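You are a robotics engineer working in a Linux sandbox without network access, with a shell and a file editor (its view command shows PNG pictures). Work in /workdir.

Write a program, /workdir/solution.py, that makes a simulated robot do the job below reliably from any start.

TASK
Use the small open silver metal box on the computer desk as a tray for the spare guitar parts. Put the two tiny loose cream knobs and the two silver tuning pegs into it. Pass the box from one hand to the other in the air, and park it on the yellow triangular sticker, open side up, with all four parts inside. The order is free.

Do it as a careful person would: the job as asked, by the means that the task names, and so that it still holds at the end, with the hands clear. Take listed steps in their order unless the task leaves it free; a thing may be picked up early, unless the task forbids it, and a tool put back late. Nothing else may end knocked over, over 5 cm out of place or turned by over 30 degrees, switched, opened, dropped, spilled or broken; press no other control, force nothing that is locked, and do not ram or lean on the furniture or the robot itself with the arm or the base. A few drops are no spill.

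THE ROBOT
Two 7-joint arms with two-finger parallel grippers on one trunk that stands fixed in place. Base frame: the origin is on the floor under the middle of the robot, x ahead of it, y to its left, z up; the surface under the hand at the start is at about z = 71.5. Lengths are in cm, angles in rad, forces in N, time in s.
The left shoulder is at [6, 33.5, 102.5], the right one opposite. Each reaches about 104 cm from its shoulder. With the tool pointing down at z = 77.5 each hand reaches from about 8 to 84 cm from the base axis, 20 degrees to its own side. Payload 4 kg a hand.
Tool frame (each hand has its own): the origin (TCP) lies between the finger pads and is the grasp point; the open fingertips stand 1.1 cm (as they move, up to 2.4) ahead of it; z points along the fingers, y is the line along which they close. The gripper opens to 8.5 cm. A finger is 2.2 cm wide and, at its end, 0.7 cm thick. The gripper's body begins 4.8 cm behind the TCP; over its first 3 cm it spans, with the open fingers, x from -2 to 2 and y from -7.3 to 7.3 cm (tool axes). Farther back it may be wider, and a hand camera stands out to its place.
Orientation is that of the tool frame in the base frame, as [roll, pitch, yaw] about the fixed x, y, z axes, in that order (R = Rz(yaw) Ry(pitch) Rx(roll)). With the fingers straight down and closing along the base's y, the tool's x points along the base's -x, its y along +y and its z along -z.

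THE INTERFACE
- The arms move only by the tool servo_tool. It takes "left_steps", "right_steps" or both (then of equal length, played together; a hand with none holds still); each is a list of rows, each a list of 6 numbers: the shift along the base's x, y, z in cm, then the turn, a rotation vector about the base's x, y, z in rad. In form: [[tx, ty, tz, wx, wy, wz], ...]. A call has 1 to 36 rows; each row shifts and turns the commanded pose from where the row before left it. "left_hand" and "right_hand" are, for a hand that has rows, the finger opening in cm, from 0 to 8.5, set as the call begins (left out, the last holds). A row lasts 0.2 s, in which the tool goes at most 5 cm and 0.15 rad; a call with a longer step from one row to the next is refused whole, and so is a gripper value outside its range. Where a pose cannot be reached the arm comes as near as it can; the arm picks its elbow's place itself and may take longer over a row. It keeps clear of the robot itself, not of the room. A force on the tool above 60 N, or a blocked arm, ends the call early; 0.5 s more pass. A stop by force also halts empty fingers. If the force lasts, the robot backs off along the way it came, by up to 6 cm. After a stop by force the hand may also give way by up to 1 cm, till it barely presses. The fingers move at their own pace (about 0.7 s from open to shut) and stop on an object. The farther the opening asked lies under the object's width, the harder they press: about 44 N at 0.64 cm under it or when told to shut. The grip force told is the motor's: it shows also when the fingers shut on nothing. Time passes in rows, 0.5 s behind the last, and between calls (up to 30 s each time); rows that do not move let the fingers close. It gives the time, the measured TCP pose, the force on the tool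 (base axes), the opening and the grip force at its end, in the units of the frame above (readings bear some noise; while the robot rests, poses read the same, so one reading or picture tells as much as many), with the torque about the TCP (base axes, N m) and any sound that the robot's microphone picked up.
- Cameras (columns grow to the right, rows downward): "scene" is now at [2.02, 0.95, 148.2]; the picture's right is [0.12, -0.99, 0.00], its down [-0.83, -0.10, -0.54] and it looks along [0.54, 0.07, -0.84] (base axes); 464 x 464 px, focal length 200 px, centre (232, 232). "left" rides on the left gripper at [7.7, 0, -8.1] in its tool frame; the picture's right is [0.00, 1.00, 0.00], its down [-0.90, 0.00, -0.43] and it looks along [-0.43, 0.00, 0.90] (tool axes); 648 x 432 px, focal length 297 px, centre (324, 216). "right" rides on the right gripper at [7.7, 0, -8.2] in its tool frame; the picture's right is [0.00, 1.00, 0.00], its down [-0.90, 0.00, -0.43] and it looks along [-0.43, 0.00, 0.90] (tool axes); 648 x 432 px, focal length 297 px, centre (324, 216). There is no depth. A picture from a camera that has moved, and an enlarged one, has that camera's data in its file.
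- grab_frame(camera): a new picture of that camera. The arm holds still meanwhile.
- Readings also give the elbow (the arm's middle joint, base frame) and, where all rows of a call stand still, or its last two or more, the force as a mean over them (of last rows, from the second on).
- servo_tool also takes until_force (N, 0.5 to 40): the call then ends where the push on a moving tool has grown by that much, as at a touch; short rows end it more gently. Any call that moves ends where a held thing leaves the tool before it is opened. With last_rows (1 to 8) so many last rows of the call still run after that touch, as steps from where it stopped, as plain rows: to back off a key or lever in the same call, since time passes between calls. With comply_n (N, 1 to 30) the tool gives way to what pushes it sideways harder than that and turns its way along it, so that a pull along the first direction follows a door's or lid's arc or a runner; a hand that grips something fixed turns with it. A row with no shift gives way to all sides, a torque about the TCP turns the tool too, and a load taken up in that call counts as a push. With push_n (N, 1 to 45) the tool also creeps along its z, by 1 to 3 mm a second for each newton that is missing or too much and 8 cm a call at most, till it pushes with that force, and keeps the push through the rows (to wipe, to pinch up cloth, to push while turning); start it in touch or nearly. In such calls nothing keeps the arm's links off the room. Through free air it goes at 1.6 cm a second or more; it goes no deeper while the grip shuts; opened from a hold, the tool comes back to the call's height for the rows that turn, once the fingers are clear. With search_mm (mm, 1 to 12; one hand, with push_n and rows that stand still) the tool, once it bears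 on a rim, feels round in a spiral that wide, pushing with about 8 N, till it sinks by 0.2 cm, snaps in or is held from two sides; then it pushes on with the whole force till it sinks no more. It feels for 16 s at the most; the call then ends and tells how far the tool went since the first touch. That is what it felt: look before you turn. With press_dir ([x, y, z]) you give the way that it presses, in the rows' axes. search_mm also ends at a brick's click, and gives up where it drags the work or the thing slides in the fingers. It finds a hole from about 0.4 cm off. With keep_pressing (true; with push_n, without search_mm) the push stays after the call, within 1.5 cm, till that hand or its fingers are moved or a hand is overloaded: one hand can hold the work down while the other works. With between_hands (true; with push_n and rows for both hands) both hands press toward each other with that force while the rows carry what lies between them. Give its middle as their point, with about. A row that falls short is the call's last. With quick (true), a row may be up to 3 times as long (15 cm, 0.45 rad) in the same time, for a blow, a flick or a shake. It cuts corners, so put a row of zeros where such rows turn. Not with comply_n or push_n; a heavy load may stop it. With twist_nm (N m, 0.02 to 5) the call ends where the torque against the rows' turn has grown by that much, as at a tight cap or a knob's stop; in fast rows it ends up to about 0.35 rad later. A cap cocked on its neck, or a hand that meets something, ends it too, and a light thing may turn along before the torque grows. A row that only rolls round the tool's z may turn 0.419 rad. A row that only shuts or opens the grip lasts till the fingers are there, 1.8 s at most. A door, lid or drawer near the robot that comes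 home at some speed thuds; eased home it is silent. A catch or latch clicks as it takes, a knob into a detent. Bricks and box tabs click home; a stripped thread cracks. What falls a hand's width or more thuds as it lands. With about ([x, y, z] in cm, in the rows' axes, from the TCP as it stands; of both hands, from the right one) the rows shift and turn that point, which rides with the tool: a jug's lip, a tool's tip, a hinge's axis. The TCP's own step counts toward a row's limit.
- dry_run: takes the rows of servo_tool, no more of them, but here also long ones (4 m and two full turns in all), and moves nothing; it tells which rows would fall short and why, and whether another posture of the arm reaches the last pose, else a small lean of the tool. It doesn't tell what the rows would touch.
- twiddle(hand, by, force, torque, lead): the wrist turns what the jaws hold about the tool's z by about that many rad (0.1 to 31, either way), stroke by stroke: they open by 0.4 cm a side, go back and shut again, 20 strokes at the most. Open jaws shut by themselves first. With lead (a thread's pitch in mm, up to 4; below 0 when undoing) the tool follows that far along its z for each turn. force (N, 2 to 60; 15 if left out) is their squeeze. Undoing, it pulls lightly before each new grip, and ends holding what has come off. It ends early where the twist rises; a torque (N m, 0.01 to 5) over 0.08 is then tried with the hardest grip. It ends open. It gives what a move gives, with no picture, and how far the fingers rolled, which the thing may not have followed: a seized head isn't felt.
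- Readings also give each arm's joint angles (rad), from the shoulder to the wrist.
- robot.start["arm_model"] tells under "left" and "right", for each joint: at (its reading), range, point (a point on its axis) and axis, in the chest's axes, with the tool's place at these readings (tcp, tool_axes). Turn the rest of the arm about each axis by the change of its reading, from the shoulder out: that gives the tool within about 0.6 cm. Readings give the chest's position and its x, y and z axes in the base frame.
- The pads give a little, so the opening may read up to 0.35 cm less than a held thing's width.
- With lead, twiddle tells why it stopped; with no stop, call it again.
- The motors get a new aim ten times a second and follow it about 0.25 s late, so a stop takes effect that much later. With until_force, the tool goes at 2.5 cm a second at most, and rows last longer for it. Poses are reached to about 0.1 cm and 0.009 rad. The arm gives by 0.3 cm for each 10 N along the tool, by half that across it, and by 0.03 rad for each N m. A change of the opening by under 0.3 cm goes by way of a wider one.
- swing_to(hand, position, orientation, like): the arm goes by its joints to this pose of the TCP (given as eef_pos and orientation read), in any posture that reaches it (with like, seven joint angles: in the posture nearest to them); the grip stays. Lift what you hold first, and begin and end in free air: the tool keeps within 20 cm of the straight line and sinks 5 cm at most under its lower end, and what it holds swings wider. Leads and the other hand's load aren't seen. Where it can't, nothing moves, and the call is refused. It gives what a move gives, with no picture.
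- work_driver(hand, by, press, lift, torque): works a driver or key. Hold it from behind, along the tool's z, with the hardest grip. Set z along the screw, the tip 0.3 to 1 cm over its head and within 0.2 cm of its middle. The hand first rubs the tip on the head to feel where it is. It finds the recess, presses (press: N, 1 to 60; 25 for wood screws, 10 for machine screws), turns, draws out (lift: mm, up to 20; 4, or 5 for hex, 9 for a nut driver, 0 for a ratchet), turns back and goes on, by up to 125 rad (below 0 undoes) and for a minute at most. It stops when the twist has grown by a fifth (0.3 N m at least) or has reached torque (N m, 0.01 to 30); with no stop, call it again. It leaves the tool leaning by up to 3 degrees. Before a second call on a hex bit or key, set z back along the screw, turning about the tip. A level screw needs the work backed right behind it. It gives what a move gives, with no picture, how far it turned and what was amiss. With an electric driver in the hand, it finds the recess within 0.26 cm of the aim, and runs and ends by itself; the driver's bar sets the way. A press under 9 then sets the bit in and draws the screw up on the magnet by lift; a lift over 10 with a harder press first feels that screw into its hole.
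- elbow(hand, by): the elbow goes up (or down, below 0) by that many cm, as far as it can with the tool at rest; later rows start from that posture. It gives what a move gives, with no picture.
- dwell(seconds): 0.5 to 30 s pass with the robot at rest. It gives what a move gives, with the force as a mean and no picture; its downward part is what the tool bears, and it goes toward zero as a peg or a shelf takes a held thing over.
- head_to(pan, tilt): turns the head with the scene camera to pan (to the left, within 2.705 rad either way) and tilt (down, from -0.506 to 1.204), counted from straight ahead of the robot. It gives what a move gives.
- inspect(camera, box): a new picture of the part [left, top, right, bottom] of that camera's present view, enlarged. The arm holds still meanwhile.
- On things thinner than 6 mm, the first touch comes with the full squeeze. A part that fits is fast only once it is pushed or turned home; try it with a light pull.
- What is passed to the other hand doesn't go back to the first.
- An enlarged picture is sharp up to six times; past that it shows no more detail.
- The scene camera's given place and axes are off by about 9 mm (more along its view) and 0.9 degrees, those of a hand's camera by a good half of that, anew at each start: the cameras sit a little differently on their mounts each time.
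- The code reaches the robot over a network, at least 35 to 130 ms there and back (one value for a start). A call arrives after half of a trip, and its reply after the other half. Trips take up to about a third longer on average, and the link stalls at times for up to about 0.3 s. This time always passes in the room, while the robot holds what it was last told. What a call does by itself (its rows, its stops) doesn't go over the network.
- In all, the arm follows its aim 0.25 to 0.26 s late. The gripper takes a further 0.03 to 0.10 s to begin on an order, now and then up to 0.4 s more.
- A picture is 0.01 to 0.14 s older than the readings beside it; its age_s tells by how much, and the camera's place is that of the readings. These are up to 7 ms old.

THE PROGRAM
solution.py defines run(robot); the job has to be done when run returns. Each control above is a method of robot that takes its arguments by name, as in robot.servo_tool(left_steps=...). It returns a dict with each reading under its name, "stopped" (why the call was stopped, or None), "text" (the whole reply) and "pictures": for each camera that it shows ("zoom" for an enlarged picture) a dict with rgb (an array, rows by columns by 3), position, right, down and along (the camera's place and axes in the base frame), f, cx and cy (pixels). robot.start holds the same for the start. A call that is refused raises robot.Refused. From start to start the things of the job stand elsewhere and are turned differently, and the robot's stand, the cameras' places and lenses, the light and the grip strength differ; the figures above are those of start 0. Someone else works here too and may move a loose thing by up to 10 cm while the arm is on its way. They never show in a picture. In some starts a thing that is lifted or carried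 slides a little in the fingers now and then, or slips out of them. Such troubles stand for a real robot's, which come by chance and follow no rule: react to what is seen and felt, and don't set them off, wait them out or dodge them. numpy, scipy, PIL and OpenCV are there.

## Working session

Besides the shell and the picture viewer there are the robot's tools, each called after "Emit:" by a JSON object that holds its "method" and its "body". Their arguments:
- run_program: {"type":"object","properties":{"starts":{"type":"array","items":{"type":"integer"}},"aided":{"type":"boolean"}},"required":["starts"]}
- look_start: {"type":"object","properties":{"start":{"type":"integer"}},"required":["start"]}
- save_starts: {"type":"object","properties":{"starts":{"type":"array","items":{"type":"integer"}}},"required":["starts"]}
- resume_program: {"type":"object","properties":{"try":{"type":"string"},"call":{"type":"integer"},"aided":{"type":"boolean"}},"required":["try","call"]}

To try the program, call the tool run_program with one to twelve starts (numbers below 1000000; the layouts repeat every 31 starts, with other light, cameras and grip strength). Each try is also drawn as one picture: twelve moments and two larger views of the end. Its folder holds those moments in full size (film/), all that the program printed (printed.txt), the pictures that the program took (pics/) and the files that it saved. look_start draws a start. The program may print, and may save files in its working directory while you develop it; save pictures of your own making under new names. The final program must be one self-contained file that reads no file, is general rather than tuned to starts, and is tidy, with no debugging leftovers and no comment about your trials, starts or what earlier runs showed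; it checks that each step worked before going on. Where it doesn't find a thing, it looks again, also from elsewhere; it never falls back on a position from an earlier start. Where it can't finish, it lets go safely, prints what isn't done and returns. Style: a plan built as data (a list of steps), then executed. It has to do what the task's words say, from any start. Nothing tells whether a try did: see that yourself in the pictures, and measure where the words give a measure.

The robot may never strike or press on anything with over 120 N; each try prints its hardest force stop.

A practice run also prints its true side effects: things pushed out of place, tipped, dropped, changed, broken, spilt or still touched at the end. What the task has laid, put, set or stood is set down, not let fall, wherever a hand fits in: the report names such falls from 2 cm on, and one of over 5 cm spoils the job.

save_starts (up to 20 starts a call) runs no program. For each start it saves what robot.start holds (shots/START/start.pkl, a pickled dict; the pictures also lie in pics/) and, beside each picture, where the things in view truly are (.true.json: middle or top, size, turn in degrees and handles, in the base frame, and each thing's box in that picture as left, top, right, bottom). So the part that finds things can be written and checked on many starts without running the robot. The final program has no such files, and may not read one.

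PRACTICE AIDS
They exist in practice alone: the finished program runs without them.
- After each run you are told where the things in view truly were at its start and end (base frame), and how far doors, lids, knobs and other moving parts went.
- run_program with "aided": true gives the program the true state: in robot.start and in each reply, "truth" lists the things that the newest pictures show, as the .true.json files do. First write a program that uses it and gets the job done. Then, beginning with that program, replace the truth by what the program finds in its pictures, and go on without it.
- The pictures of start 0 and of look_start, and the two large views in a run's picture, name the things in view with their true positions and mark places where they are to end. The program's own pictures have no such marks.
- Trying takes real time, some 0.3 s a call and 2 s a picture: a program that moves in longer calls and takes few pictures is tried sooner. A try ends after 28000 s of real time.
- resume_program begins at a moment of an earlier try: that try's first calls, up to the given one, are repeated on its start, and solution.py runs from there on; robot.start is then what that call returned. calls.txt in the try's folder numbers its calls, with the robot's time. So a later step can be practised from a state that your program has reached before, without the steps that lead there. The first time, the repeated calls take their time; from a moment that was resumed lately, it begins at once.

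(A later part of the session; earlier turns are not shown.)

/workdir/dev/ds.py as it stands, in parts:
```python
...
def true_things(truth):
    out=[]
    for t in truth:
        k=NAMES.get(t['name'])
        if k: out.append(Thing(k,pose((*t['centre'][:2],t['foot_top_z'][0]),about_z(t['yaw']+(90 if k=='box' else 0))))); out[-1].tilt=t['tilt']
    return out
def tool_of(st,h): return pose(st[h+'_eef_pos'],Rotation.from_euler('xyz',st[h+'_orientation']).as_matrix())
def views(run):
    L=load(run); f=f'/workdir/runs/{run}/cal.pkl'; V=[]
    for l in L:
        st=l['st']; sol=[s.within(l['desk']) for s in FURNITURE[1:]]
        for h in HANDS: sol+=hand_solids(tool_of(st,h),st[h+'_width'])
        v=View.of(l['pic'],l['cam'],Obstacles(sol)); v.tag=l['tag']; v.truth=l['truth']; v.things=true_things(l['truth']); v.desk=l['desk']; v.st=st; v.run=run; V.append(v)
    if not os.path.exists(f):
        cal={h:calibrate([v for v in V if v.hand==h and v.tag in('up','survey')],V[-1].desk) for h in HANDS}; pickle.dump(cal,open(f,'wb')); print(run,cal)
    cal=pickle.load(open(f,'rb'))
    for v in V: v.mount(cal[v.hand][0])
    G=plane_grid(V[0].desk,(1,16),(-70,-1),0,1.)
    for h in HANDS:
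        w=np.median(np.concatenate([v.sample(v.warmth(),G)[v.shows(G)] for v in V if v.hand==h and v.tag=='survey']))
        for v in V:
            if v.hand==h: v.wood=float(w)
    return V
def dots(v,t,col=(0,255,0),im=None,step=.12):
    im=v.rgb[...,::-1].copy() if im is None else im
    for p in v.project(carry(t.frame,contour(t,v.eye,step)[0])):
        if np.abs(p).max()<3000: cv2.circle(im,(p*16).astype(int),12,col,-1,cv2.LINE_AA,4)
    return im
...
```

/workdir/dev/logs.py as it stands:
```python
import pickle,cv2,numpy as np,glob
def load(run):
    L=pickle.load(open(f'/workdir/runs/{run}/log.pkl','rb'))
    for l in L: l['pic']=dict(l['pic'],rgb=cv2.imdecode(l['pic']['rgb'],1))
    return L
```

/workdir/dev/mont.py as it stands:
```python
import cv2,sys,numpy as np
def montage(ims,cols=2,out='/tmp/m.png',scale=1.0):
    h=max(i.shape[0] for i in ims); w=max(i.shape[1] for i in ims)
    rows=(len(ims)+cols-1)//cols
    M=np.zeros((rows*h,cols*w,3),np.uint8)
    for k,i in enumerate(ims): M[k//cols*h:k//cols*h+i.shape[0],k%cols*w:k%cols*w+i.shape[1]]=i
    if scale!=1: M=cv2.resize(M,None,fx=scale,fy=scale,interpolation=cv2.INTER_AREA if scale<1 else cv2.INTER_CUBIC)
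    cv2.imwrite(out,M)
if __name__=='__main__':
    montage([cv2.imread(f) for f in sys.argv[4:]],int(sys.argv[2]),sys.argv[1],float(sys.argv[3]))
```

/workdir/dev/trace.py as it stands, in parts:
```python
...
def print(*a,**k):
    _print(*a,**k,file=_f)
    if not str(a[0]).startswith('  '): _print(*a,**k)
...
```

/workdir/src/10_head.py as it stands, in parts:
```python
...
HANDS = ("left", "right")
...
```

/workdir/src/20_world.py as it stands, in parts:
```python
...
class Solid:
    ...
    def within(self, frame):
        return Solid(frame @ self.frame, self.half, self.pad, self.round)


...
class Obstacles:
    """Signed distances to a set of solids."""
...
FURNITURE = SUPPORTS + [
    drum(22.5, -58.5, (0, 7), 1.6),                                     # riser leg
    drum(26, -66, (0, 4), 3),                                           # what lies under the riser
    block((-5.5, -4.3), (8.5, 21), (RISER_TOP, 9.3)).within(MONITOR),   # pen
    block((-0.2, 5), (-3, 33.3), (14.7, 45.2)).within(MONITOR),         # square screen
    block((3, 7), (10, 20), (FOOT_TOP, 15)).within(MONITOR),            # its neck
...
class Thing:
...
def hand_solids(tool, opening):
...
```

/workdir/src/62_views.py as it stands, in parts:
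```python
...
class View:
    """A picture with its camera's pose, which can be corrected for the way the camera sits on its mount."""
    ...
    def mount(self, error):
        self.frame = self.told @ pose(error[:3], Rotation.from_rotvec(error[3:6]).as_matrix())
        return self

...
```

Emit:
{"method": "run_program", "body": {"starts": [1,3,4,10,16,24], "aided": true}}

```text
start 1: the program ran to its end; ended at 222 s after 93 calls; force stops 0; side effects: none; picture: runs/007_start1/film.png
truly, at the start (base frame, cm): spare guitar knob middle [70.3, -34.4, 82.3], turned -90.0 degrees; open pedal shell middle [44.1, 1.7, 73.3], turned -14.0 degrees; spare guitar knob middle [69.8, -36.1, 82.3], turned -90.0 degrees; spare tuning peg middle [53.0, 22.8, 73.0], turned -18.0 degrees; spare tuning peg middle [44.5, -10.9, 73.0], turned -100.0 degrees; triangle sticker middle [44.7, 34.7, 71.5], turned -73.0 degrees; wireless microphone middle [48.2, -0.4, 91.1], turned -90.0 degrees; microphone stand middle [48.0, -39.7, 88.7], turned -90.0 degrees; space key middle [61.4, 14.5, 73.5], slid to -0.0 (shut 0.0, open 0.3); alt key middle [61.1, 21.3, 73.6], slid to -0.0 (shut 0.0, open 0.3); letter v key middle [63.1, 16.6, 73.7], slid to -0.0 (shut 0.0, open 0.3); letter b key middle [63.2, 14.8, 73.7], slid to -0.0 (shut 0.0, open 0.3); function key middle [61.0, 23.6, 73.6], slid to -0.0 (shut 0.0, open 0.3); second alt key middle [61.6, 7.7, 73.5], slid to -0.0 (shut 0.0, open 0.3); letter c key middle [63.0, 18.4, 73.7], slid to -0.0 (shut 0.0, open 0.3); letter n key middle [63.2, 13.0, 73.7], slid to -0.0 (shut 0.0, open 0.3)
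truly, at the end (base frame, cm): open pedal shell middle [45.9, 16.0, 73.3], turned -29.0 degrees; spare guitar knob middle [69.8, -36.1, 82.3], turned -90.0 degrees; spare tuning peg middle [53.0, 22.8, 73.0], turned -18.0 degrees; spare tuning peg middle [44.5, -10.9, 73.0], turned -100.0 degrees; triangle sticker middle [44.7, 34.7, 71.5], turned -73.0 degrees; microphone boom middle [49.1, -23.3, 95.0], turned to -0.0 degrees (shut 0.0, open 40.0); microphone stand middle [48.0, -39.7, 88.7], turned -90.0 degrees
truly, parts that move: space key slides from 0 (shut) to 3 (open) mm: -0 at the start, -0 to -0 on the way, -0 at the end; alt key slides from 0 (shut) to 3 (open) mm: -0 at the start, -0 to -0 on the way, -0 at the end; letter v key slides from 0 (shut) to 3 (open) mm: -0 at the start, -0 to -0 on the way, -0 at the end; letter b key slides from 0 (shut) to 3 (open) mm: -0 at the start, -0 to -0 on the way, -0 at the end; function key slides from 0 (shut) to 3 (open) mm: -0 at the start, -0 to -0 on the way, -0 at the end; second alt key slides from 0 (shut) to 3 (open) mm: -0 at the start, -0 to -0 on the way, -0 at the end; letter c key slides from 0 (shut) to 3 (open) mm: -0 at the start, -0 to -0 on the way, -0 at the end; letter n key slides from 0 (shut) to 3 (open) mm: -0 at the start, -0 to -0 on the way, -0 at the end
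trouble in 'pass the box from the right hand to the left': the right hand shut to 0.28 cm at the box
trouble in 'pass the box from the right hand to the left': the box is no longer where it was seen
trouble in 'park the box on the sticker': no room to set the box down
trouble in 'park the box on the sticker': no room to set the box down
trouble in 'park the box on the sticker': no room to set the box down
trouble in 'park the box on the sticker': no room to set the box down
trouble in 'park the box on the sticker': no room to set the box down
trouble in 'park the box on the sticker': no room to set the box down
not done: park the box on the sticker
not done: put the first knob into the box
not done: put the second knob into the box
not done: put the first peg into the box
not done: put the second peg into the box
not done: look the result over
cpu 75 sim 222.3

start 3: the program ran to its end; ended at 445 s after 217 calls; force stops 0; side effects: none; picture: runs/007_start3/film.png
truly, at the start (base frame, cm): spare guitar knob middle [65.3, -34.4, 82.3], turned -90.0 degrees; open pedal shell middle [41.1, 17.3, 73.3], turned 85.0 degrees; spare guitar knob middle [64.8, -36.1, 82.3], turned -90.0 degrees; spare tuning peg middle [40.3, 5.1, 73.0], turned 109.0 degrees; spare tuning peg middle [40.1, -14.7, 73.0], turned -4.0 degrees; triangle sticker middle [40.4, 33.7, 71.5], turned -119.0 degrees; microphone boom middle [44.1, -23.3, 95.0], turned to -0.0 degrees (shut 0.0, open 40.0); guitar pick middle [59.7, -23.0, 80.1], turned 10.0 degrees; wireless microphone middle [43.2, -0.4, 91.1], turned -90.0 degrees; square monitor screen middle [71.4, -32.3, 100.8], turned to -0.1 degrees (shut -2.0, open 15.0); guitar pick middle [62.1, -20.1, 80.1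], turned -70.0 degrees; pen cap middle [63.7, -31.8, 80.4], turned -36.0 degrees; square monitor power button middle [61.4, -43.4, 87.1], slid to -0.0 (shut 0.0, open 0.2); headphones middle [75.2, -27.2, 108.7], turned -126.0 degrees; guitar pick middle [58.5, -39.8, 80.1], turned -20.0 degrees; ballpoint pen middle [66.5, -28.0, 80.4], turned -36.0 degrees
truly, at the end (base frame, cm): spare guitar knob middle [40.9, 37.0, 72.9], turned 44.0 degrees; open pedal shell middle [38.9, 33.3, 73.4], turned -27.0 degrees; spare guitar knob middle [39.6, 34.9, 72.9], turned 14.0 degrees; spare tuning peg middle [37.6, 30.7, 73.5], turned 7.0 degrees; spare tuning peg middle [36.6, 31.8, 74.9], turned -140.0 degrees; triangle sticker middle [40.4, 33.7, 71.5], turned -119.0 degrees; microphone boom middle [44.1, -23.3, 95.0], turned to -0.0 degrees (shut 0.0, open 40.0); microphone stand middle [43.0, -39.7, 88.7], turned -90.0 degrees; mug middle [53.0, 60.0, 80.7], turned -90.0 degrees; string packet middle [42.0, 69.0, 76.3], turned -73.0 degrees
truly, parts that move: microphone boom turns from 0 (shut) to 40 (open) degrees: -0 at the start, -0 to -0 on the way, -0 at the end; square monitor screen turns from -2 (shut) to 15 (open) degrees: -0.1 at the start, -0.1 to -0.1 on the way, -0.1 at the end; square monitor power button slides from 0 (shut) to 2 (open) mm: -0 at the start, -0 to -0 on the way, -0 at the end; lamp neck turns from -5 (shut) to 12 (open) degrees: 0 at the start, 0 to 0 on the way, 0 at the end; alt key slides from 0 (shut) to 3 (open) mm: -0 at the start, -0 to -0 on the way, -0 at the end; space key slides from 0 (shut) to 3 (open) mm: -0 at the start, -0 to -0 on the way, -0 at the end; function key slides from 0 (shut) to 3 (open) mm: -0 at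 the start, -0 to -0 on the way, -0 at the end; letter c key slides from 0 (shut) to 3 (open) mm: -0 at the start, -0 to -0 on the way, -0 at the end
trouble in 'pass the box from the right hand to the left': the left hand was blocked at the box
the box stands on the sticker with all four parts in it
cpu 133 sim 444.7

start 4: the program ran to its end; ended at 803 s after 365 calls; force stops 0; side effects: none; picture: runs/007_start4/film.png
truly, at the start (base frame, cm): spare guitar knob middle [90.3, -34.4, 82.3], turned -90.0 degrees; open pedal shell middle [64.0, -1.4, 73.3], turned 1.0 degrees; spare guitar knob middle [89.8, -36.1, 82.3], turned -90.0 degrees; spare tuning peg middle [68.4, 21.9, 73.0], turned 123.0 degrees; spare tuning peg middle [73.1, -13.3, 73.0], turned -144.0 degrees; triangle sticker middle [67.3, 35.5, 71.5], turned 89.0 degrees; microphone boom middle [69.1, -23.3, 95.0], turned to -0.0 degrees (shut 0.0, open 40.0); wireless microphone middle [68.2, -0.4, 91.1], turned -90.0 degrees; microphone stand middle [68.0, -39.7, 88.7], turned -90.0 degrees; screw clamp middle [60.3, -38.8, 70.5], turned -82.0 degrees
truly, at the end (base frame, cm): spare guitar knob middle [71.2, 38.4, 72.9], turned -1.0 degrees; open pedal shell middle [68.6, 35.4, 73.4], turned -42.0 degrees; spare tuning peg middle [66.3, 33.1, 73.5], turned 166.0 degrees; spare tuning peg middle [67.9, 35.4, 73.5], turned 178.0 degrees; triangle sticker middle [67.3, 35.5, 71.5], turned 90.0 degrees
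truly, parts that move: microphone boom turns from 0 (shut) to 40 (open) degrees: -0 at the start, -0 to -0 on the way, -0 at the end; control key slides from 0 (shut) to 3 (open) mm: -0 at the start, -0 to -0 on the way, -0 at the end; function key slides from 0 (shut) to 3 (open) mm: -0 at the start, -0 to -0 on the way, -0 at the end; alt key slides from 0 (shut) to 3 (open) mm: -0 at the start, -0 to -0 on the way, -0 at the end; shift key slides from 0 (shut) to 3 (open) mm: -0 at the start, -0 to -0 on the way, -0 at the end; letter z key slides from 0 (shut) to 3 (open) mm: -0 at the start, -0 to -0 on the way, -0 at the end; letter x key slides from 0 (shut) to 3 (open) mm: -0 at the start, -0 to -0 on the way, -0 at the end; caps lock key slides from 0 (shut) to 3 (open) mm: -0 at the start, -0 to -0 on the way, -0 at the end
trouble in 'park the box on the sticker': something is under the box
trouble in 'put the first knob into the box': no free way for the arm
trouble in 'put the second knob into the box': the right hand shut to 0.00 cm at the knob
trouble in 'put the second knob into the box': swing_to was refused: it found no way there; nothing moved
trouble in 'put the second knob into the box': no way to take the knob
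trouble in 'put the second knob into the box': no way to take the knob
trouble in 'put the second knob into the box': no way to take the knob
trouble in 'put the second knob into the box': no way to take the knob
trouble in 'put the second peg into the box': no way to take the peg
trouble in 'look the result over': a peg lies beside the box
trouble in 'put the second peg into the box': the peg is no longer where it was seen
trouble in 'put the second peg into the box': no way to take the peg
trouble in 'put the second peg into the box': no way to take the peg
trouble in 'put the second peg into the box': no way to take the peg
not done: put the second knob into the box
not done: put the second peg into the box
cpu 212 sim 802.6

start 10: the program ran to its end; ended at 453 s after 183 calls; force stops 0; side effects: none; picture: runs/007_start10/film.png
truly, at the start (base frame, cm): spare guitar knob middle [60.3, -34.4, 82.3], turned -90.0 degrees; open pedal shell middle [38.6, 11.5, 73.3], turned -29.0 degrees; spare guitar knob middle [59.8, -36.0, 82.3], turned -90.0 degrees; spare tuning peg middle [33.8, 26.2, 73.0], turned 121.0 degrees; spare tuning peg middle [42.0, 0.4, 73.0], turned -142.0 degrees; triangle sticker middle [45.1, 33.2, 71.5], turned -90.0 degrees; microphone boom middle [39.1, -23.3, 95.0], turned to -0.0 degrees (shut 0.0, open 40.0); wireless microphone middle [38.2, -0.4, 91.1], turned -90.0 degrees; square monitor screen middle [66.4, -32.3, 100.8], turned to -0.1 degrees (shut -2.0, open 15.0); headphones middle [70.3, -27.1, 108.7], turned -126.0 degrees; letter z key middle [52.9, 22.1, 73.7], slid to -0.0 (shut 0.0, open 0.3); function key middle [51.0, 23.6, 73.6], slid to -0.0 (shut 0.0, open 0.3); alt key middle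 [51.1, 21.3, 73.6], slid to -0.0 (shut 0.0, open 0.3); letter x key middle [52.9, 20.3, 73.7], slid to -0.0 (shut 0.0, open 0.3); shift key middle [52.8, 25.0, 73.7], slid to -0.0 (shut 0.0, open 0.3); letter a key middle [54.7, 23.0, 73.8], slid to -0.0 (shut 0.0, open 0.3)
truly, at the end (base frame, cm): spare guitar knob middle [46.6, 36.6, 72.9], turned 30.0 degrees; open pedal shell middle [43.9, 33.4, 73.4], turned 140.0 degrees; spare guitar knob middle [45.1, 34.7, 72.9], turned 1.0 degrees; spare tuning peg middle [41.0, 30.6, 73.5], turned 142.0 degrees; spare tuning peg middle [42.8, 32.2, 73.5], turned 130.0 degrees; triangle sticker middle [45.1, 33.2, 71.5], turned -90.0 degrees; microphone boom middle [39.1, -23.3, 95.0], turned to -0.0 degrees (shut 0.0, open 40.0); microphone stand middle [38.0, -39.7, 88.7], turned -90.0 degrees; mug middle [48.0, 60.0, 80.7], turned -90.0 degrees; soda can middle [57.2, -50.5, 85.1], turned -95.0 degrees; string packet middle [37.0, 69.0, 76.3], turned -73.0 degrees; screw clamp middle [30.3, -38.8, 70.5], turned -82.0 degrees; square monitor screen middle [66.4, -32.3, 100.8], turned to -0.1 degrees (shut -2.0, open 15.0)
truly, parts that move: microphone boom turns from 0 (shut) to 40 (open) degrees: -0 at the start, -0 to -0 on the way, -0 at the end; square monitor screen turns from -2 (shut) to 15 (open) degrees: -0.1 at the start, -0.1 to -0.1 on the way, -0.1 at the end; letter z key slides from 0 (shut) to 3 (open) mm: -0 at the start, -0 to -0 on the way, -0 at the end; function key slides from 0 (shut) to 3 (open) mm: -0 at the start, -0 to -0 on the way, -0 at the end; alt key slides from 0 (shut) to 3 (open) mm: -0 at the start, -0 to -0 on the way, -0 at the end; letter x key slides from 0 (shut) to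 3 (open) mm: -0 at the start, -0 to -0 on the way, -0 at the end; shift key slides from 0 (shut) to 3 (open) mm: -0 at the start, -0 to -0 on the way, -0 at the end; letter a key slides from 0 (shut) to 3 (open) mm: -0 at the start, -0 to -0 on the way, -0 at the end
the box stands on the sticker with all four parts in it
cpu 214 sim 452.6

start 16: the program ran to its end; ended at 497 s after 250 calls; force stops 0; side effects: none; picture: runs/007_start16/film.png
truly, at the start (base frame, cm): open pedal shell middle [58.7, 12.8, 73.3], turned -175.0 degrees; spare tuning peg middle [61.4, 26.8, 73.0], turned -68.0 degrees; spare tuning peg middle [61.0, -2.9, 73.0], turned -137.0 degrees; triangle sticker middle [55.6, 40.8, 71.5], turned -2.0 degrees; wireless microphone middle [58.2, 9.6, 91.1], turned -90.0 degrees; space key middle [71.3, 24.5, 73.5], slid to -0.0 (shut 0.0, open 0.3); second alt key middle [71.6, 17.7, 73.5], slid to -0.0 (shut 0.0, open 0.3); alt key middle [71.1, 31.3, 73.6], slid to -0.0 (shut 0.0, open 0.3); system key middle [71.7, 15.4, 73.5], slid to -0.0 (shut 0.0, open 0.3); letter n key middle [73.2, 23.0, 73.7], slid to -0.0 (shut 0.0, open 0.3); letter b key middle [73.2, 24.8, 73.7], slid to -0.0 (shut 0.0, open 0.3); letter m key middle [73.3, 21.2, 73.7], slid to -0.0 (shut 0.0, open 0.3); letter v key middle [73.1, 26.6, 73.7], slid to -0.0 (shut 0.0, open 0.3); comma key middle [73.4, 19.3, 73.7], slid to -0.0 (shut 0.0, open 0.3); letter c key middle [73.0, 28.4, 73.7], slid to -0.0 (shut 0.0, open 0.3); function key middle [71.0, 33.6, 73.6], slid to -0.0 (shut 0.0, open 0.3)
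truly, at the end (base frame, cm): open pedal shell middle [54.6, 38.7, 73.4], turned 144.0 degrees; spare tuning peg middle [52.5, 27.5, 73.0], turned -61.0 degrees; spare tuning peg middle [61.0, -2.9, 73.0], turned -137.0 degrees
truly, parts that move: space key slides from 0 (shut) to 3 (open) mm: -0 at the start, -0 to -0 on the way, -0 at the end; second alt key slides from 0 (shut) to 3 (open) mm: -0 at the start, -0 to -0 on the way, -0 at the end; alt key slides from 0 (shut) to 3 (open) mm: -0 at the start, -0 to -0 on the way, -0 at the end; system key slides from 0 (shut) to 3 (open) mm: -0 at the start, -0 to -0 on the way, -0 at the end; letter n key slides from 0 (shut) to 3 (open) mm: -0 at the start, -0 to -0 on the way, -0 at the end; letter b key slides from 0 (shut) to 3 (open) mm: -0 at the start, -0 to -0 on the way, -0 at the end; letter m key slides from 0 (shut) to 3 (open) mm: -0 at the start, -0 to -0 on the way, -0 at the end; letter v key slides from 0 (shut) to 3 (open) mm: -0 at the start, -0 to -0 on the way, -0 at the end
e box
trouble in 'park the box on the sticker': swing_to was refused: it found no way there; nothing moved
trouble in 'park the box on the sticker': swing_to was refused: it found no way there; nothing moved
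trouble in 'put the first knob into the box': swing_to was refused: it found no way there; nothing moved
trouble in 'put the first knob into the box': swing_to was refused: it found no way there; nothing moved
trouble in 'put the first knob into the box': swing_to was refused: it found no way there; nothing moved
trouble in 'put the first knob into the box': swing_to was refused: it found no way there; nothing moved
trouble in 'put the first knob into the box': swing_to was refused: it found no way there; nothing moved
trouble in 'put the first knob into the box': swing_to was refused: it found no way there; nothing moved
trouble in 'put the second knob into the box': swing_to was refused: it found no way there; nothing moved
trouble in 'put the second knob into the box': swing_to was refused: it found no way there; nothing moved
trouble in 'put the second knob into the box': swing_to was refused: it found no way there; nothing moved
trouble in 'put the second knob into the box': swing_to was refused: it found no way there; nothing moved
trouble in 'put the second knob into the box': swing_to was refused: it found no way there; nothing moved
trouble in 'put the second knob into the box': swing_to was refused: it found no way there; nothing moved
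trouble in 'put the first peg into the box': the left hand shut to 0.00 cm at the peg
trouble in 'put the first peg into the box': no way to take the peg
trouble in 'put the first peg into the box': no way to take the peg
trouble in 'put the first peg into the box': no way to take the peg
trouble in 'put the first peg into the box': no way to take the peg
trouble in 'put the first peg into the box': no way to take the peg
trouble in 'put the second peg into the box': no way to take the peg
trouble in 'put the second peg into the box': no way to take the peg
trouble in 'put the second peg into the box': no way to take the peg
trouble in 'put the second peg into the box': no way to take the peg
trouble in 'put the second peg into the box': no way to take the peg
trouble in 'put the second peg into the box': no way to take the peg
not done: put the first knob into the box
not done: put the second knob into the box
not done: put the first peg into the box
not done: put the second peg into the box
cpu 142 sim 496.6

start 24: the program ran to its end; ended at 439 s after 218 calls; force stops 0; side effects: none; picture: runs/007_start24/film.png
truly, at the start (base frame, cm): spare guitar knob middle [70.3, -34.4, 82.3], turned -90.0 degrees; open pedal shell middle [48.5, -8.9, 73.3], turned -19.0 degrees; spare guitar knob middle [69.8, -36.1, 82.3], turned -90.0 degrees; spare tuning peg middle [46.9, 22.4, 73.0], turned -34.0 degrees; spare tuning peg middle [51.7, -21.9, 73.0], turned -127.0 degrees; triangle sticker middle [44.2, 33.3, 71.5], turned -89.0 degrees; microphone boom middle [49.1, -23.3, 95.0], turned to -0.0 degrees (shut 0.0, open 40.0); wireless microphone middle [48.2, -0.4, 91.1], turned -90.0 degrees; second alt key middle [61.6, 7.7, 73.5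], slid to -0.0 (shut 0.0, open 0.3); space key middle [61.4, 14.5, 73.5], slid to -0.0 (shut 0.0, open 0.3); letter m key middle [63.3, 11.1, 73.7], slid to -0.0 (shut 0.0, open 0.3); comma key middle [63.4, 9.3, 73.7], slid to -0.0 (shut 0.0, open 0.3); letter n key middle [63.2, 13.0, 73.7], slid to -0.0 (shut 0.0, open 0.3); system key middle [61.7, 5.4, 73.5], slid to -0.0 (shut 0.0, open 0.3); period key middle [63.4, 7.5, 73.7], slid to -0.0 (shut 0.0, open 0.3); letter b key middle [63.2, 14.8, 73.7], slid to -0.0 (shut 0.0, open 0.3)
truly, at the end (base frame, cm): spare guitar knob middle [44.9, 37.6, 72.9], turned 39.0 degrees; open pedal shell middle [43.1, 33.9, 73.4], turned 151.0 degrees; spare guitar knob middle [43.5, 35.2, 72.9], turned 11.0 degrees; spare tuning peg middle [41.3, 31.0, 73.5], turned -61.0 degrees; spare tuning peg middle [43.0, 33.0, 73.5], turned -35.0 degrees; triangle sticker middle [44.2, 33.2, 71.5], turned -89.0 degrees; microphone boom middle [49.1, -23.3, 95.0], turned to -0.0 degrees (shut 0.0, open 40.0); microphone stand middle [48.0, -39.7, 88.7], turned -90.0 degrees
truly, parts that move: microphone boom turns from 0 (shut) to 40 (open) degrees: -0 at the start, -0 to -0 on the way, -0 at the end; second alt key slides from 0 (shut) to 3 (open) mm: -0 at the start, -0 to -0 on the way, -0 at the end; space key slides from 0 (shut) to 3 (open) mm: -0 at the start, -0 to -0 on the way, -0 at the end; letter m key slides from 0 (shut) to 3 (open) mm: -0 at the start, -0 to -0 on the way, -0 at the end; comma key slides from 0 (shut) to 3 (open) mm: -0 at the start, -0 to -0 on the way, -0 at the end; letter n key slides from 0 (shut) to 3 (open) mm: -0 at the start, -0 to -0 on the way, -0 at the end; system key slides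 from 0 (shut) to 3 (open) mm: -0 at the start, -0 to -0 on the way, -0 at the end; period key slides from 0 (shut) to 3 (open) mm: -0 at the start, -0 to -0 on the way, -0 at the end
the box stands on the sticker with all four parts in it
cpu 108 sim 438.5
```

```bash
cd /workdir/runs; grep -v "swing" 007_start1/trace.txt | cut -c1-210 | sed -n '1,75p' | grep -v "w8.5 F\|w8.51 F\|w8.49 F"; cat /tmp/fk/*.txt | grep -E "^start|trouble|not done|no view|Error" | uniq -c | tr '\n' ';' | cut -c1-2500
```

```text
    #1 t1.0 servo l [ 43.44  14.94 114.01] az90 t0 w8.52 F1.5  
    #2 t2.2 servo r [ 29.79 -58.44 114.01] az-39 t0 w8.54 F1.1  
    #3 t3.3 head_ r [ 29.79 -58.4  113.97] az-90 t0 w8.54 F0.7  
  pick_out #31 [1.2] box [  4.25 -38.33   0.  ] err[-0.03 -0.02  0.  ] yaw-0 lean0/0 3s
  pick_out #37 [0.47, 1.23] knob [ 30.03 -75.97   9.9 ] err[-0.08  0.05  0.  ] lean0/0 0s
  pick_out #37 [0.47, 1.2] knob [ 30.53 -74.28   9.9 ] err[-0.07  0.04  0.  ] lean0/0 0s
  pick_out #37 [0.25, 0.19, 0.53] peg [  4.74 -50.97   0.  ] err[ 0.02 -0.06  0.  ] yaw-1 lean0/0 4s
  pick_out #37 [0.25, 0.19, 0.22, 0.18, 0.53] peg [ 13.09 -17.17   0.  ] err[-0.02  0.02  0.  ] yaw1 lean0/0 7s
  survey #37 [1.2, 0.47, 1.23, 0.47, 1.2, 0.25, 0.19, 0.53, 0.25, 0.19, 0.22, 0.18, 0.53] desk [39.96 40.03 71.5 ] yaw-0.2 true (40.0, 40.0) sticker [ 3.52 -5.55  0.1 ] {'left': array([ 0.31,  0.01,  0.17, -0. 
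  check #40 [1.42, 1.22] box True [  4.21 -38.33   0.  ] err[-0.06 -0.02  0.  ] yaw-0 lean0/0 1s
    #41 t107.4 servo r [  5.64 -32.71   6.85] az-105 t20 w8.54 F0.6  
    #42 t109.6 servo r [  5.33 -34.07   3.11] az-105 t20 w8.54 F1.0  
    #43 t111.4 servo r [  5.35 -34.03   3.1 ] az-104 t20 w0.28 F0.5  
    #44 t113.1 servo r [  5.36 -34.02   3.1 ] az-104 t20 w8.52 F0.1  
    #45 t114.9 servo r [  5.95 -31.41  10.68] az-104 t20 w8.52 F0.4  
trouble in 'pass the box from the right hand to the left': the right hand shut to 0.28 cm at the box
  check #47 [0.24] box False [  4.21 -38.33   0.  ] err[-5.06 -6.82  0.  ] yaw-0 lean0/0 0s
trouble in 'pass the box from the right hand to the left': the box is no longer where it was seen
  pick_out #49 [1.55] box [  9.13 -31.41   0.  ] err[-0.12  0.09  0.  ] yaw-0 lean0/0 0s
  check #51 [1.49, 1.51] box True [  9.16 -31.4    0.  ] err[-0.1  0.1  0. ] yaw-0 lean0/0 0s
    #52 t144.1 servo r [ 10.42 -26.53   7.02] az-102 t10 w8.52 F1.0  
    #53 t146.4 servo r [ 10.16 -27.33   3.02] az-105 t10 w8.52 F1.0  
    #54 t147.8 servo r [ 10.18 -27.29   3.07] az-105 t10 w6.6 F0.7  
    #55 t149.6 servo r [ 10.17 -27.21   7.57] az-105 t10 w6.6 F2.8  
  check_load #56 [0.41] box moved[-0.45 -0.   -0.79] err[-0.15 -0.45 -0.74] yaw-0 lean1/0 0s
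  check_load #59 [0.56] box moved[-0.06  0.   -0.79] err[ 0.21  0.14 -0.75] yaw-0 lean5/0 0s
  check_load #62 [1.21] box moved[0.23 0.   0.81] err[ 0.   -0.08  0.1 ] yaw-0 lean0/0 0s
    #63 t170.7 servo l [ 11.53 -17.55  12.63] az-136 t29 w8.52 F0.3  
    #64 t172.9 servo l [ 10.24 -18.79   9.06] az-135 t28 w8.52 F0.9  
    #65 t174.3 servo l [ 10.24 -18.76   9.06] az-135 t28 w6.61 F0.6  
  check_load #68 [0.81] box moved[ 0.11 -0.   -2.21] err[-0.46 -0.43 -2.3 ] yaw-0 lean19/0 0s
  check_load #78 [0.63] box moved[-1.22  0.   -1.31] err[ 0.33  0.48 -3.28] yaw-1 lean15/19 0s
trouble in 'park the box on the sticker': no room to set the box down
trouble in 'park the box on the sticker': no room to set the box down
trouble in 'park the box on the sticker': no room to set the box down
trouble in 'park the box on the sticker': no room to set the box down
trouble in 'park the box on the sticker': no room to set the box down
trouble in 'park the box on the sticker': no room to set the box down
  check_load #83 [0.35] box moved[-2.86 -0.    0.94] err[-0.87 -1.57 -2.09] yaw0 lean11/33 0s
    #84 t206.3 servo l [  3.11 -29.38   6.05] az61 t61 w6.61 F0.5  
    #85 t209.5 servo l [  3.11 -29.17   3.47] az61 t61 w6.61 F0.5  STOP ose now lies on the row's line, as far along as the tool got
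    #86 t210.6 servo l [  3.13 -29.2    3.44] az61 t61 w6.61 F0.5  STOP ose now lies on the row's line, as far along as the tool got
  check #89 [1.15, 1.09] box True [  6.   -23.32   0.  ] err[-0.03  0.69  0.  ] yaw2 lean0/0 0s
not done: park the box on the sticker
not done: put the first knob into the box
not done: put the second knob into the box
not done: put the first peg into the box
not done: put the second peg into the box
not done: look the result over
cpu 75 sim 222.3
      1 start 8;      1 start 9;      1 start 10;      1 start 11;      1 start 12;      1 start 13;      1 start 14;      1 start 15;      1 start 16;      1 start 17;      1 start 18;      1 start 19;      1 start 20;      6 trouble in 'pass the box from the right hand to the left': no way to take the box;      1 not done: pass the box from the right hand to the left;      1 not done: park the box on the sticker;      1 not done: put the first knob into the box;      1 not done: put the second knob into the box;      1 not done: put the first peg into the box;      1 not done: put the second peg into the box;      1 not done: look the result over;      1 start 21;      1 start 22;      1 start 23;      1 start 24;      1 start 25;      1 start 26;      1 start 27;      1 start 28;      1 start 29;      1 start 30;      1 start 3;      1 start 5;
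```

```bash
cd /workdir/dev; cat > ds2.py <<'EOF'
"""views of runs logged by trace.py"""
exec(open('/workdir/dev/ds.py').read())
def views2(run,nums=None,tags=None):
    d=glob.glob(f'/workdir/runs/{run}')[0]; P=pickle.load(open(d+'/log.pkl','rb')); V=[]
    for l in P['log']:
        if nums and l['n'] not in nums or tags and l['tag'] not in tags: continue
        rgb=cv2.imread(f"{d}/pics/{l['n']:03d}_{'zoom' if l['zoom'] else l['cam']}.png")[...,::-1].copy()
        st=l['st']; sol=[s.within(P['desk']) for s in FURNITURE[1:]]
        for h in HANDS: sol+=hand_solids(tool_of(st,h),st[h+'_width'])
        v=View(rgb,l['focal'],l['centre'],l['told'],l['cam'],Obstacles(sol)).mount(P['mounts'][l['cam']]); v.wood=P['woods'][l['cam']]
        v.n=l['n']; v.tag=l['tag']; v.truth=l['truth'] or []; v.things=true_things(v.truth); v.desk=P['desk']; v.st=st; v.log=l; v.belief=[Thing(k,f) for k,f in l['things']]; V.append(v)
    return V
def label(im,s): cv2.putText(im,s,(5,20),0,.6,(255,255,0),2); return im
EOF
cat > t24.py <<'EOF'
exec(open('ds2.py').read())
I=[]
for v in views2('007_start1',[56,62,68,78])+views2('007_start24',tags=['check_load'])[5:]:
    k=[l[0] for l in v.log['loads'].values() if l][0]; b=[t for t in v.belief if t.kind==k]; b=min(b,key=lambda t:np.linalg.norm(t.place-v.eye))
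    I.append(label(dots(v,b),str(v.n)))
montage(I[:9],3,'/tmp/m1.png',.62)
EOF
python3 t24.py; cd ../runs;  grep -v "swing" 007_start16/trace.txt | cut -c1-170 | sed -n '/survey/,$p' | grep -v "w8.5. F" | head -50
```

```text
  survey #46 [1.06, 0.43, 1.31, 0.43, 1.23, 0.21, 0.57, 0.21, 0.25, 0.11, 0.18, 0.44] desk [49.86 50.13 71.5 ] yaw-0.2 true (50.0, 50.0) sticker [  5.52 -10.52   0.1 ] {'
    #47 t119.0 servo r [ 24.88 -70.62  20.93] az-30 t15 w2.59 F1.1  
  check #55 [1.24, 1.11] box True [  8.87 -37.28   0.  ] err[-0.1   0.02 -0.  ] yaw-0 lean0/0 1s
    #56 t142.1 servo r [  5.15 -31.65   7.05] az5 t35 w2.59 F0.7  
    #57 t144.2 servo r [  7.55 -31.51   4.2 ] az4 t35 w2.59 F0.5  
    #58 t145.4 servo r [  7.54 -31.51   4.17] az4 t35 w0.27 F0.7  
    #59 t146.5 servo r [  7.35 -31.5    4.96] az5 t35 w0.27 F1.3  
    #60 t148.1 servo r [  4.03 -31.81   6.54] az5 t35 w0.27 F1.1  
  check_load #61 [1.03] box moved[-0.   -0.11 -0.26] err[ 0.03 -0.07 -0.02] yaw-0 lean1/1 0s
  check_load #64 [0.53] box moved[ 0.    1.5  -0.31] err[-0.99 -1.76 -0.44] yaw-0 lean18/1 0s
trouble in 'pass the box from the right hand to the left': the box is out of the other hand's reach
  check_load #67 [1.2] box moved[ 0.   -1.45 -0.16] err[-0.07 -0.08 -0.02] yaw-1 lean18/18 0s
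  check_load #71 [0.95] box moved[ 0.   -0.09  0.07] err[-0.03 -0.01 -0.02] yaw-0 lean1/0 0s
    #72 t168.5 servo r [  3.39 -24.7    6.67] az17 t34 w0.27 F1.3  
    #73 t171.6 servo r [  3.35 -24.57   4.21] az17 t35 w0.27 F1.5  STOP ose now lies on the row's line, as far along as the tool got
    #74 t172.7 servo r [  3.25 -24.67   4.2 ] az17 t35 w0.27 F2.2  STOP ose now lies on the row's line, as far along as the tool got
    #75 t173.9 servo r [  3.26 -24.67   4.2 ] az17 t34 w2.6 F0.5  
    #76 t175.6 servo r [ -1.03 -26.08  10.89] az18 t34 w2.6 F0.6  
  check #77 [1.28, 1.28] box True [  5.74 -29.9   -0.  ] err[-0.1  0.  -0. ] yaw-0 lean0/0 0s
trouble in 'pass the box from the right hand to the left': no place to pass the box
  check #79 [1.29, 1.28] box True [  5.77 -29.89  -0.  ] err[-0.08  0.02 -0.  ] yaw-0 lean0/0 0s
    #80 t193.9 servo r [  1.03 -25.12   7.3 ] az16 t35 w2.6 F0.6  
    #81 t196.0 servo r [  3.29 -24.57   4.  ] az17 t35 w2.6 F0.7  
    #82 t197.4 servo r [  3.22 -24.54   4.  ] az17 t35 w0.28 F1.1  
    #83 t199.1 servo r [  3.39 -24.5    8.61] az17 t35 w0.28 F1.8  
  check_load #84 [0.82] box moved[-0.    0.06 -0.03] err[-0.05 -0.06 -0.02] yaw0 lean1/0 0s
  check_load #86 [0.52] box moved[-0.    1.6  -0.35] err[-1.1  -1.86 -0.38] yaw-0 lean17/1 0s
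trouble in 'pass the box from the right hand to the left': the box is out of the other hand's reach
  check_load #89 [1.07] box moved[-0.   -1.52 -0.11] err[-0.11 -0.04  0.04] yaw0 lean18/17 0s
  check_load #92 [0.89] box moved[ 0.   -0.03  0.03] err[-0.11 -0.06  0.01] yaw0 lean1/1 0s
    #93 t216.8 servo r [  3.6  -24.69   6.5 ] az17 t35 w0.28 F1.3  
    #94 t219.9 servo r [  3.71 -24.53   4.06] az17 t35 w0.28 F0.5  STOP ose now lies on the row's line, as far along as the tool got
    #95 t221.1 servo r [  3.66 -24.52   4.07] az17 t34 w0.28 F1.4  STOP ose now lies on the row's line, as far along as the tool got
    #96 t222.2 servo r [  3.62 -24.53   4.02] az17 t34 w2.61 F0.3  
    #97 t224.0 servo r [ -0.57 -25.94  10.61] az17 t34 w2.61 F1.2  
  check #98 [1.27, 1.27] box True [  6.22 -29.79   0.  ] err[ 0.08  0.02 -0.  ] yaw0 lean0/0 0s
trouble in 'pass the box from the right hand to the left': no place to pass the box
  check #100 [1.27, 1.26] box True [  6.17 -29.78   0.  ] err[ 0.02  0.03 -0.  ] yaw-0 lean0/0 0s
    #101 t241.4 servo r [  1.46 -25.06   7.17] az17 t35 w2.61 F1.8  
    #102 t243.6 servo r [  3.63 -24.42   4.01] az17 t35 w2.61 F1.1  
    #103 t245.0 servo r [  3.62 -24.43   4.01] az17 t35 w0.3 F1.0  
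    #104 t246.7 servo r [  3.54 -24.47   8.54] az17 t35 w0.3 F2.0  
  check_load #105 [0.77] box moved[-0.    0.03 -0.08] err[ 0.01 -0.03 -0.04] yaw-0 lean1/0 0s
  check_load #107 [0.45] box moved[ 0.    2.25 -0.1 ] err[-1.36 -2.36 -0.19] yaw-0 lean14/1 0s
  check_load #111 [0.95] box moved[0.  0.  0.1] err[ 0.05 -0.05  0.05] yaw-0 lean1/1 0s
    #114 t270.8 servo l [ 10.8  -24.29   9.22] az148 t20 w6.66 F1.9  
    #115 t272.4 servo r [  1.51 -19.73  10.08] az60 t34 w2.6 F1.1  
    #116 t274.1 servo r [ -0.78 -23.72  16.69] az60 t34 w2.6 F1.1  
  check_load #117 [0.7] box moved[ 0.6   0.   -1.08] err[-0.58  0.37 -0.89] yaw-1 lean4/1 0s
  check_load #133 [0.65] box moved[ 0.05 -0.   -3.47] err[ 0.89  1.23 -4.53] yaw-0 lean27/4 0s[ WARN:0@2.455] global loadsave.cpp:275 findDecoder imread_('/workdir/runs/007_start1/pics/056_right.png'): can't open/read file: check file path/integrity
Traceback (most recent call last):
  File "/workdir/dev/t24.py", line 3, in <module>
    for v in views2('007_start1',[56,62,68,78])+views2('007_start24',tags=['check_load'])[5:]:
             ~~~~~~^^^^^^^^^^^^^^^^^^^^^^^^^^^^
  File "<string>", line 7, in views2
TypeError: 'NoneType' object is not subscriptable
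```

View /tmp/m1.png

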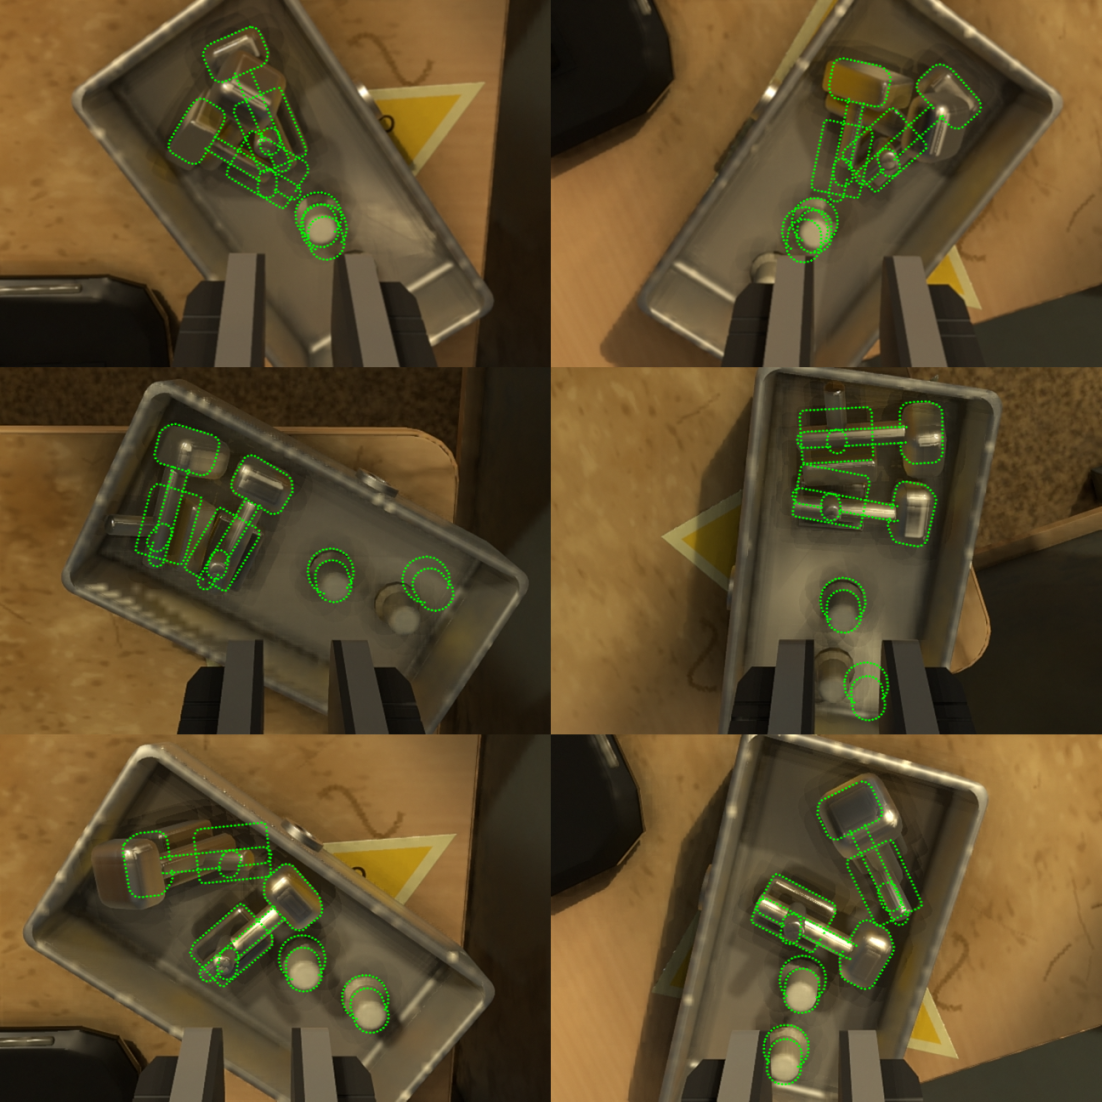

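```bash
cd /workdir/runs; ls 007_start1/pics | grep png | tr '\n' ' '; echo; python3 -c "
import pickle;P=pickle.load(open('007_start1/log.pkl','rb'));print([(l['n'],l['cam'][0],l['zoom']) for l in P['log']])"; sed -n '1,8p;54,58p' 007_start1/calls.txt | cut -c1-120; ls 007_start4/pics | grep -c png;  python3 -c "
import pickle;P=pickle.load(open('007_start4/log.pkl','rb'));print(len(P['log']))"
```

```text
000_left.png 000_right.png 000_scene.png 004_scene.png 005_left.png 006_right.png 010_left.png 013_left.png 015_left.png 018_left.png 026_right.png 029_right.png 037_right.png 039_right.png 045_right.png 047_right.png 051_right.png 060_right.png 061_left.png 062_right.png 065_right.png 070_right.png 074_right.png 078_left.png 085_left.png 097_left.png 102_left.png 109_left.png 
[(5, 'l', False), (6, 'r', False), (9, 'l', False), (11, 'l', False), (13, 'l', False), (15, 'l', False), (21, 'r', False), (23, 'r', False), (29, 'r', False), (31, 'r', False), (35, 'r', False), (37, 'r', False), (40, 'r', False), (47, 'r', False), (48, 'l', False), (49, 'r', False), (51, 'r', False), (56, 'r', False), (59, 'r', False), (62, 'l', False), (68, 'l', False), (78, 'l', False), (83, 'l', False), (89, 'l', False)]
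1 1.0 s servo_tool
2 2.2 s servo_tool
3 3.3 s head_to
4 3.4 s grab_frame
5 3.4 s grab_frame
6 3.5 s grab_frame
7 9.4 s swing_to
8 11.4 s swing_to
54 147.8 s servo_tool
55 149.6 s servo_tool
56 149.7 s grab_frame
57 153.3 s swing_to
58 158.7 s swing_to
108
104
```

```bash
cd /workdir/dev; python3 - <<'EOF'
s=open('ds2.py').read()
s=s.replace("    for l in P['log']:\n","    F=sorted(f for f in glob.glob(d+'/pics/*.png') if 'scene' not in f and '/000_' not in f); assert len(F)==len(P['log'])\n    for l,f in zip(P['log'],F):\n")
s=s.replace('''cv2.imread(f"{d}/pics/{l['n']:03d}_{'zoom' if l['zoom'] else l['cam']}.png")''','cv2.imread(f)')
open('ds2.py','w').write(s)
EOF
python3 t24.py && echo ok
```

```text
ok
```

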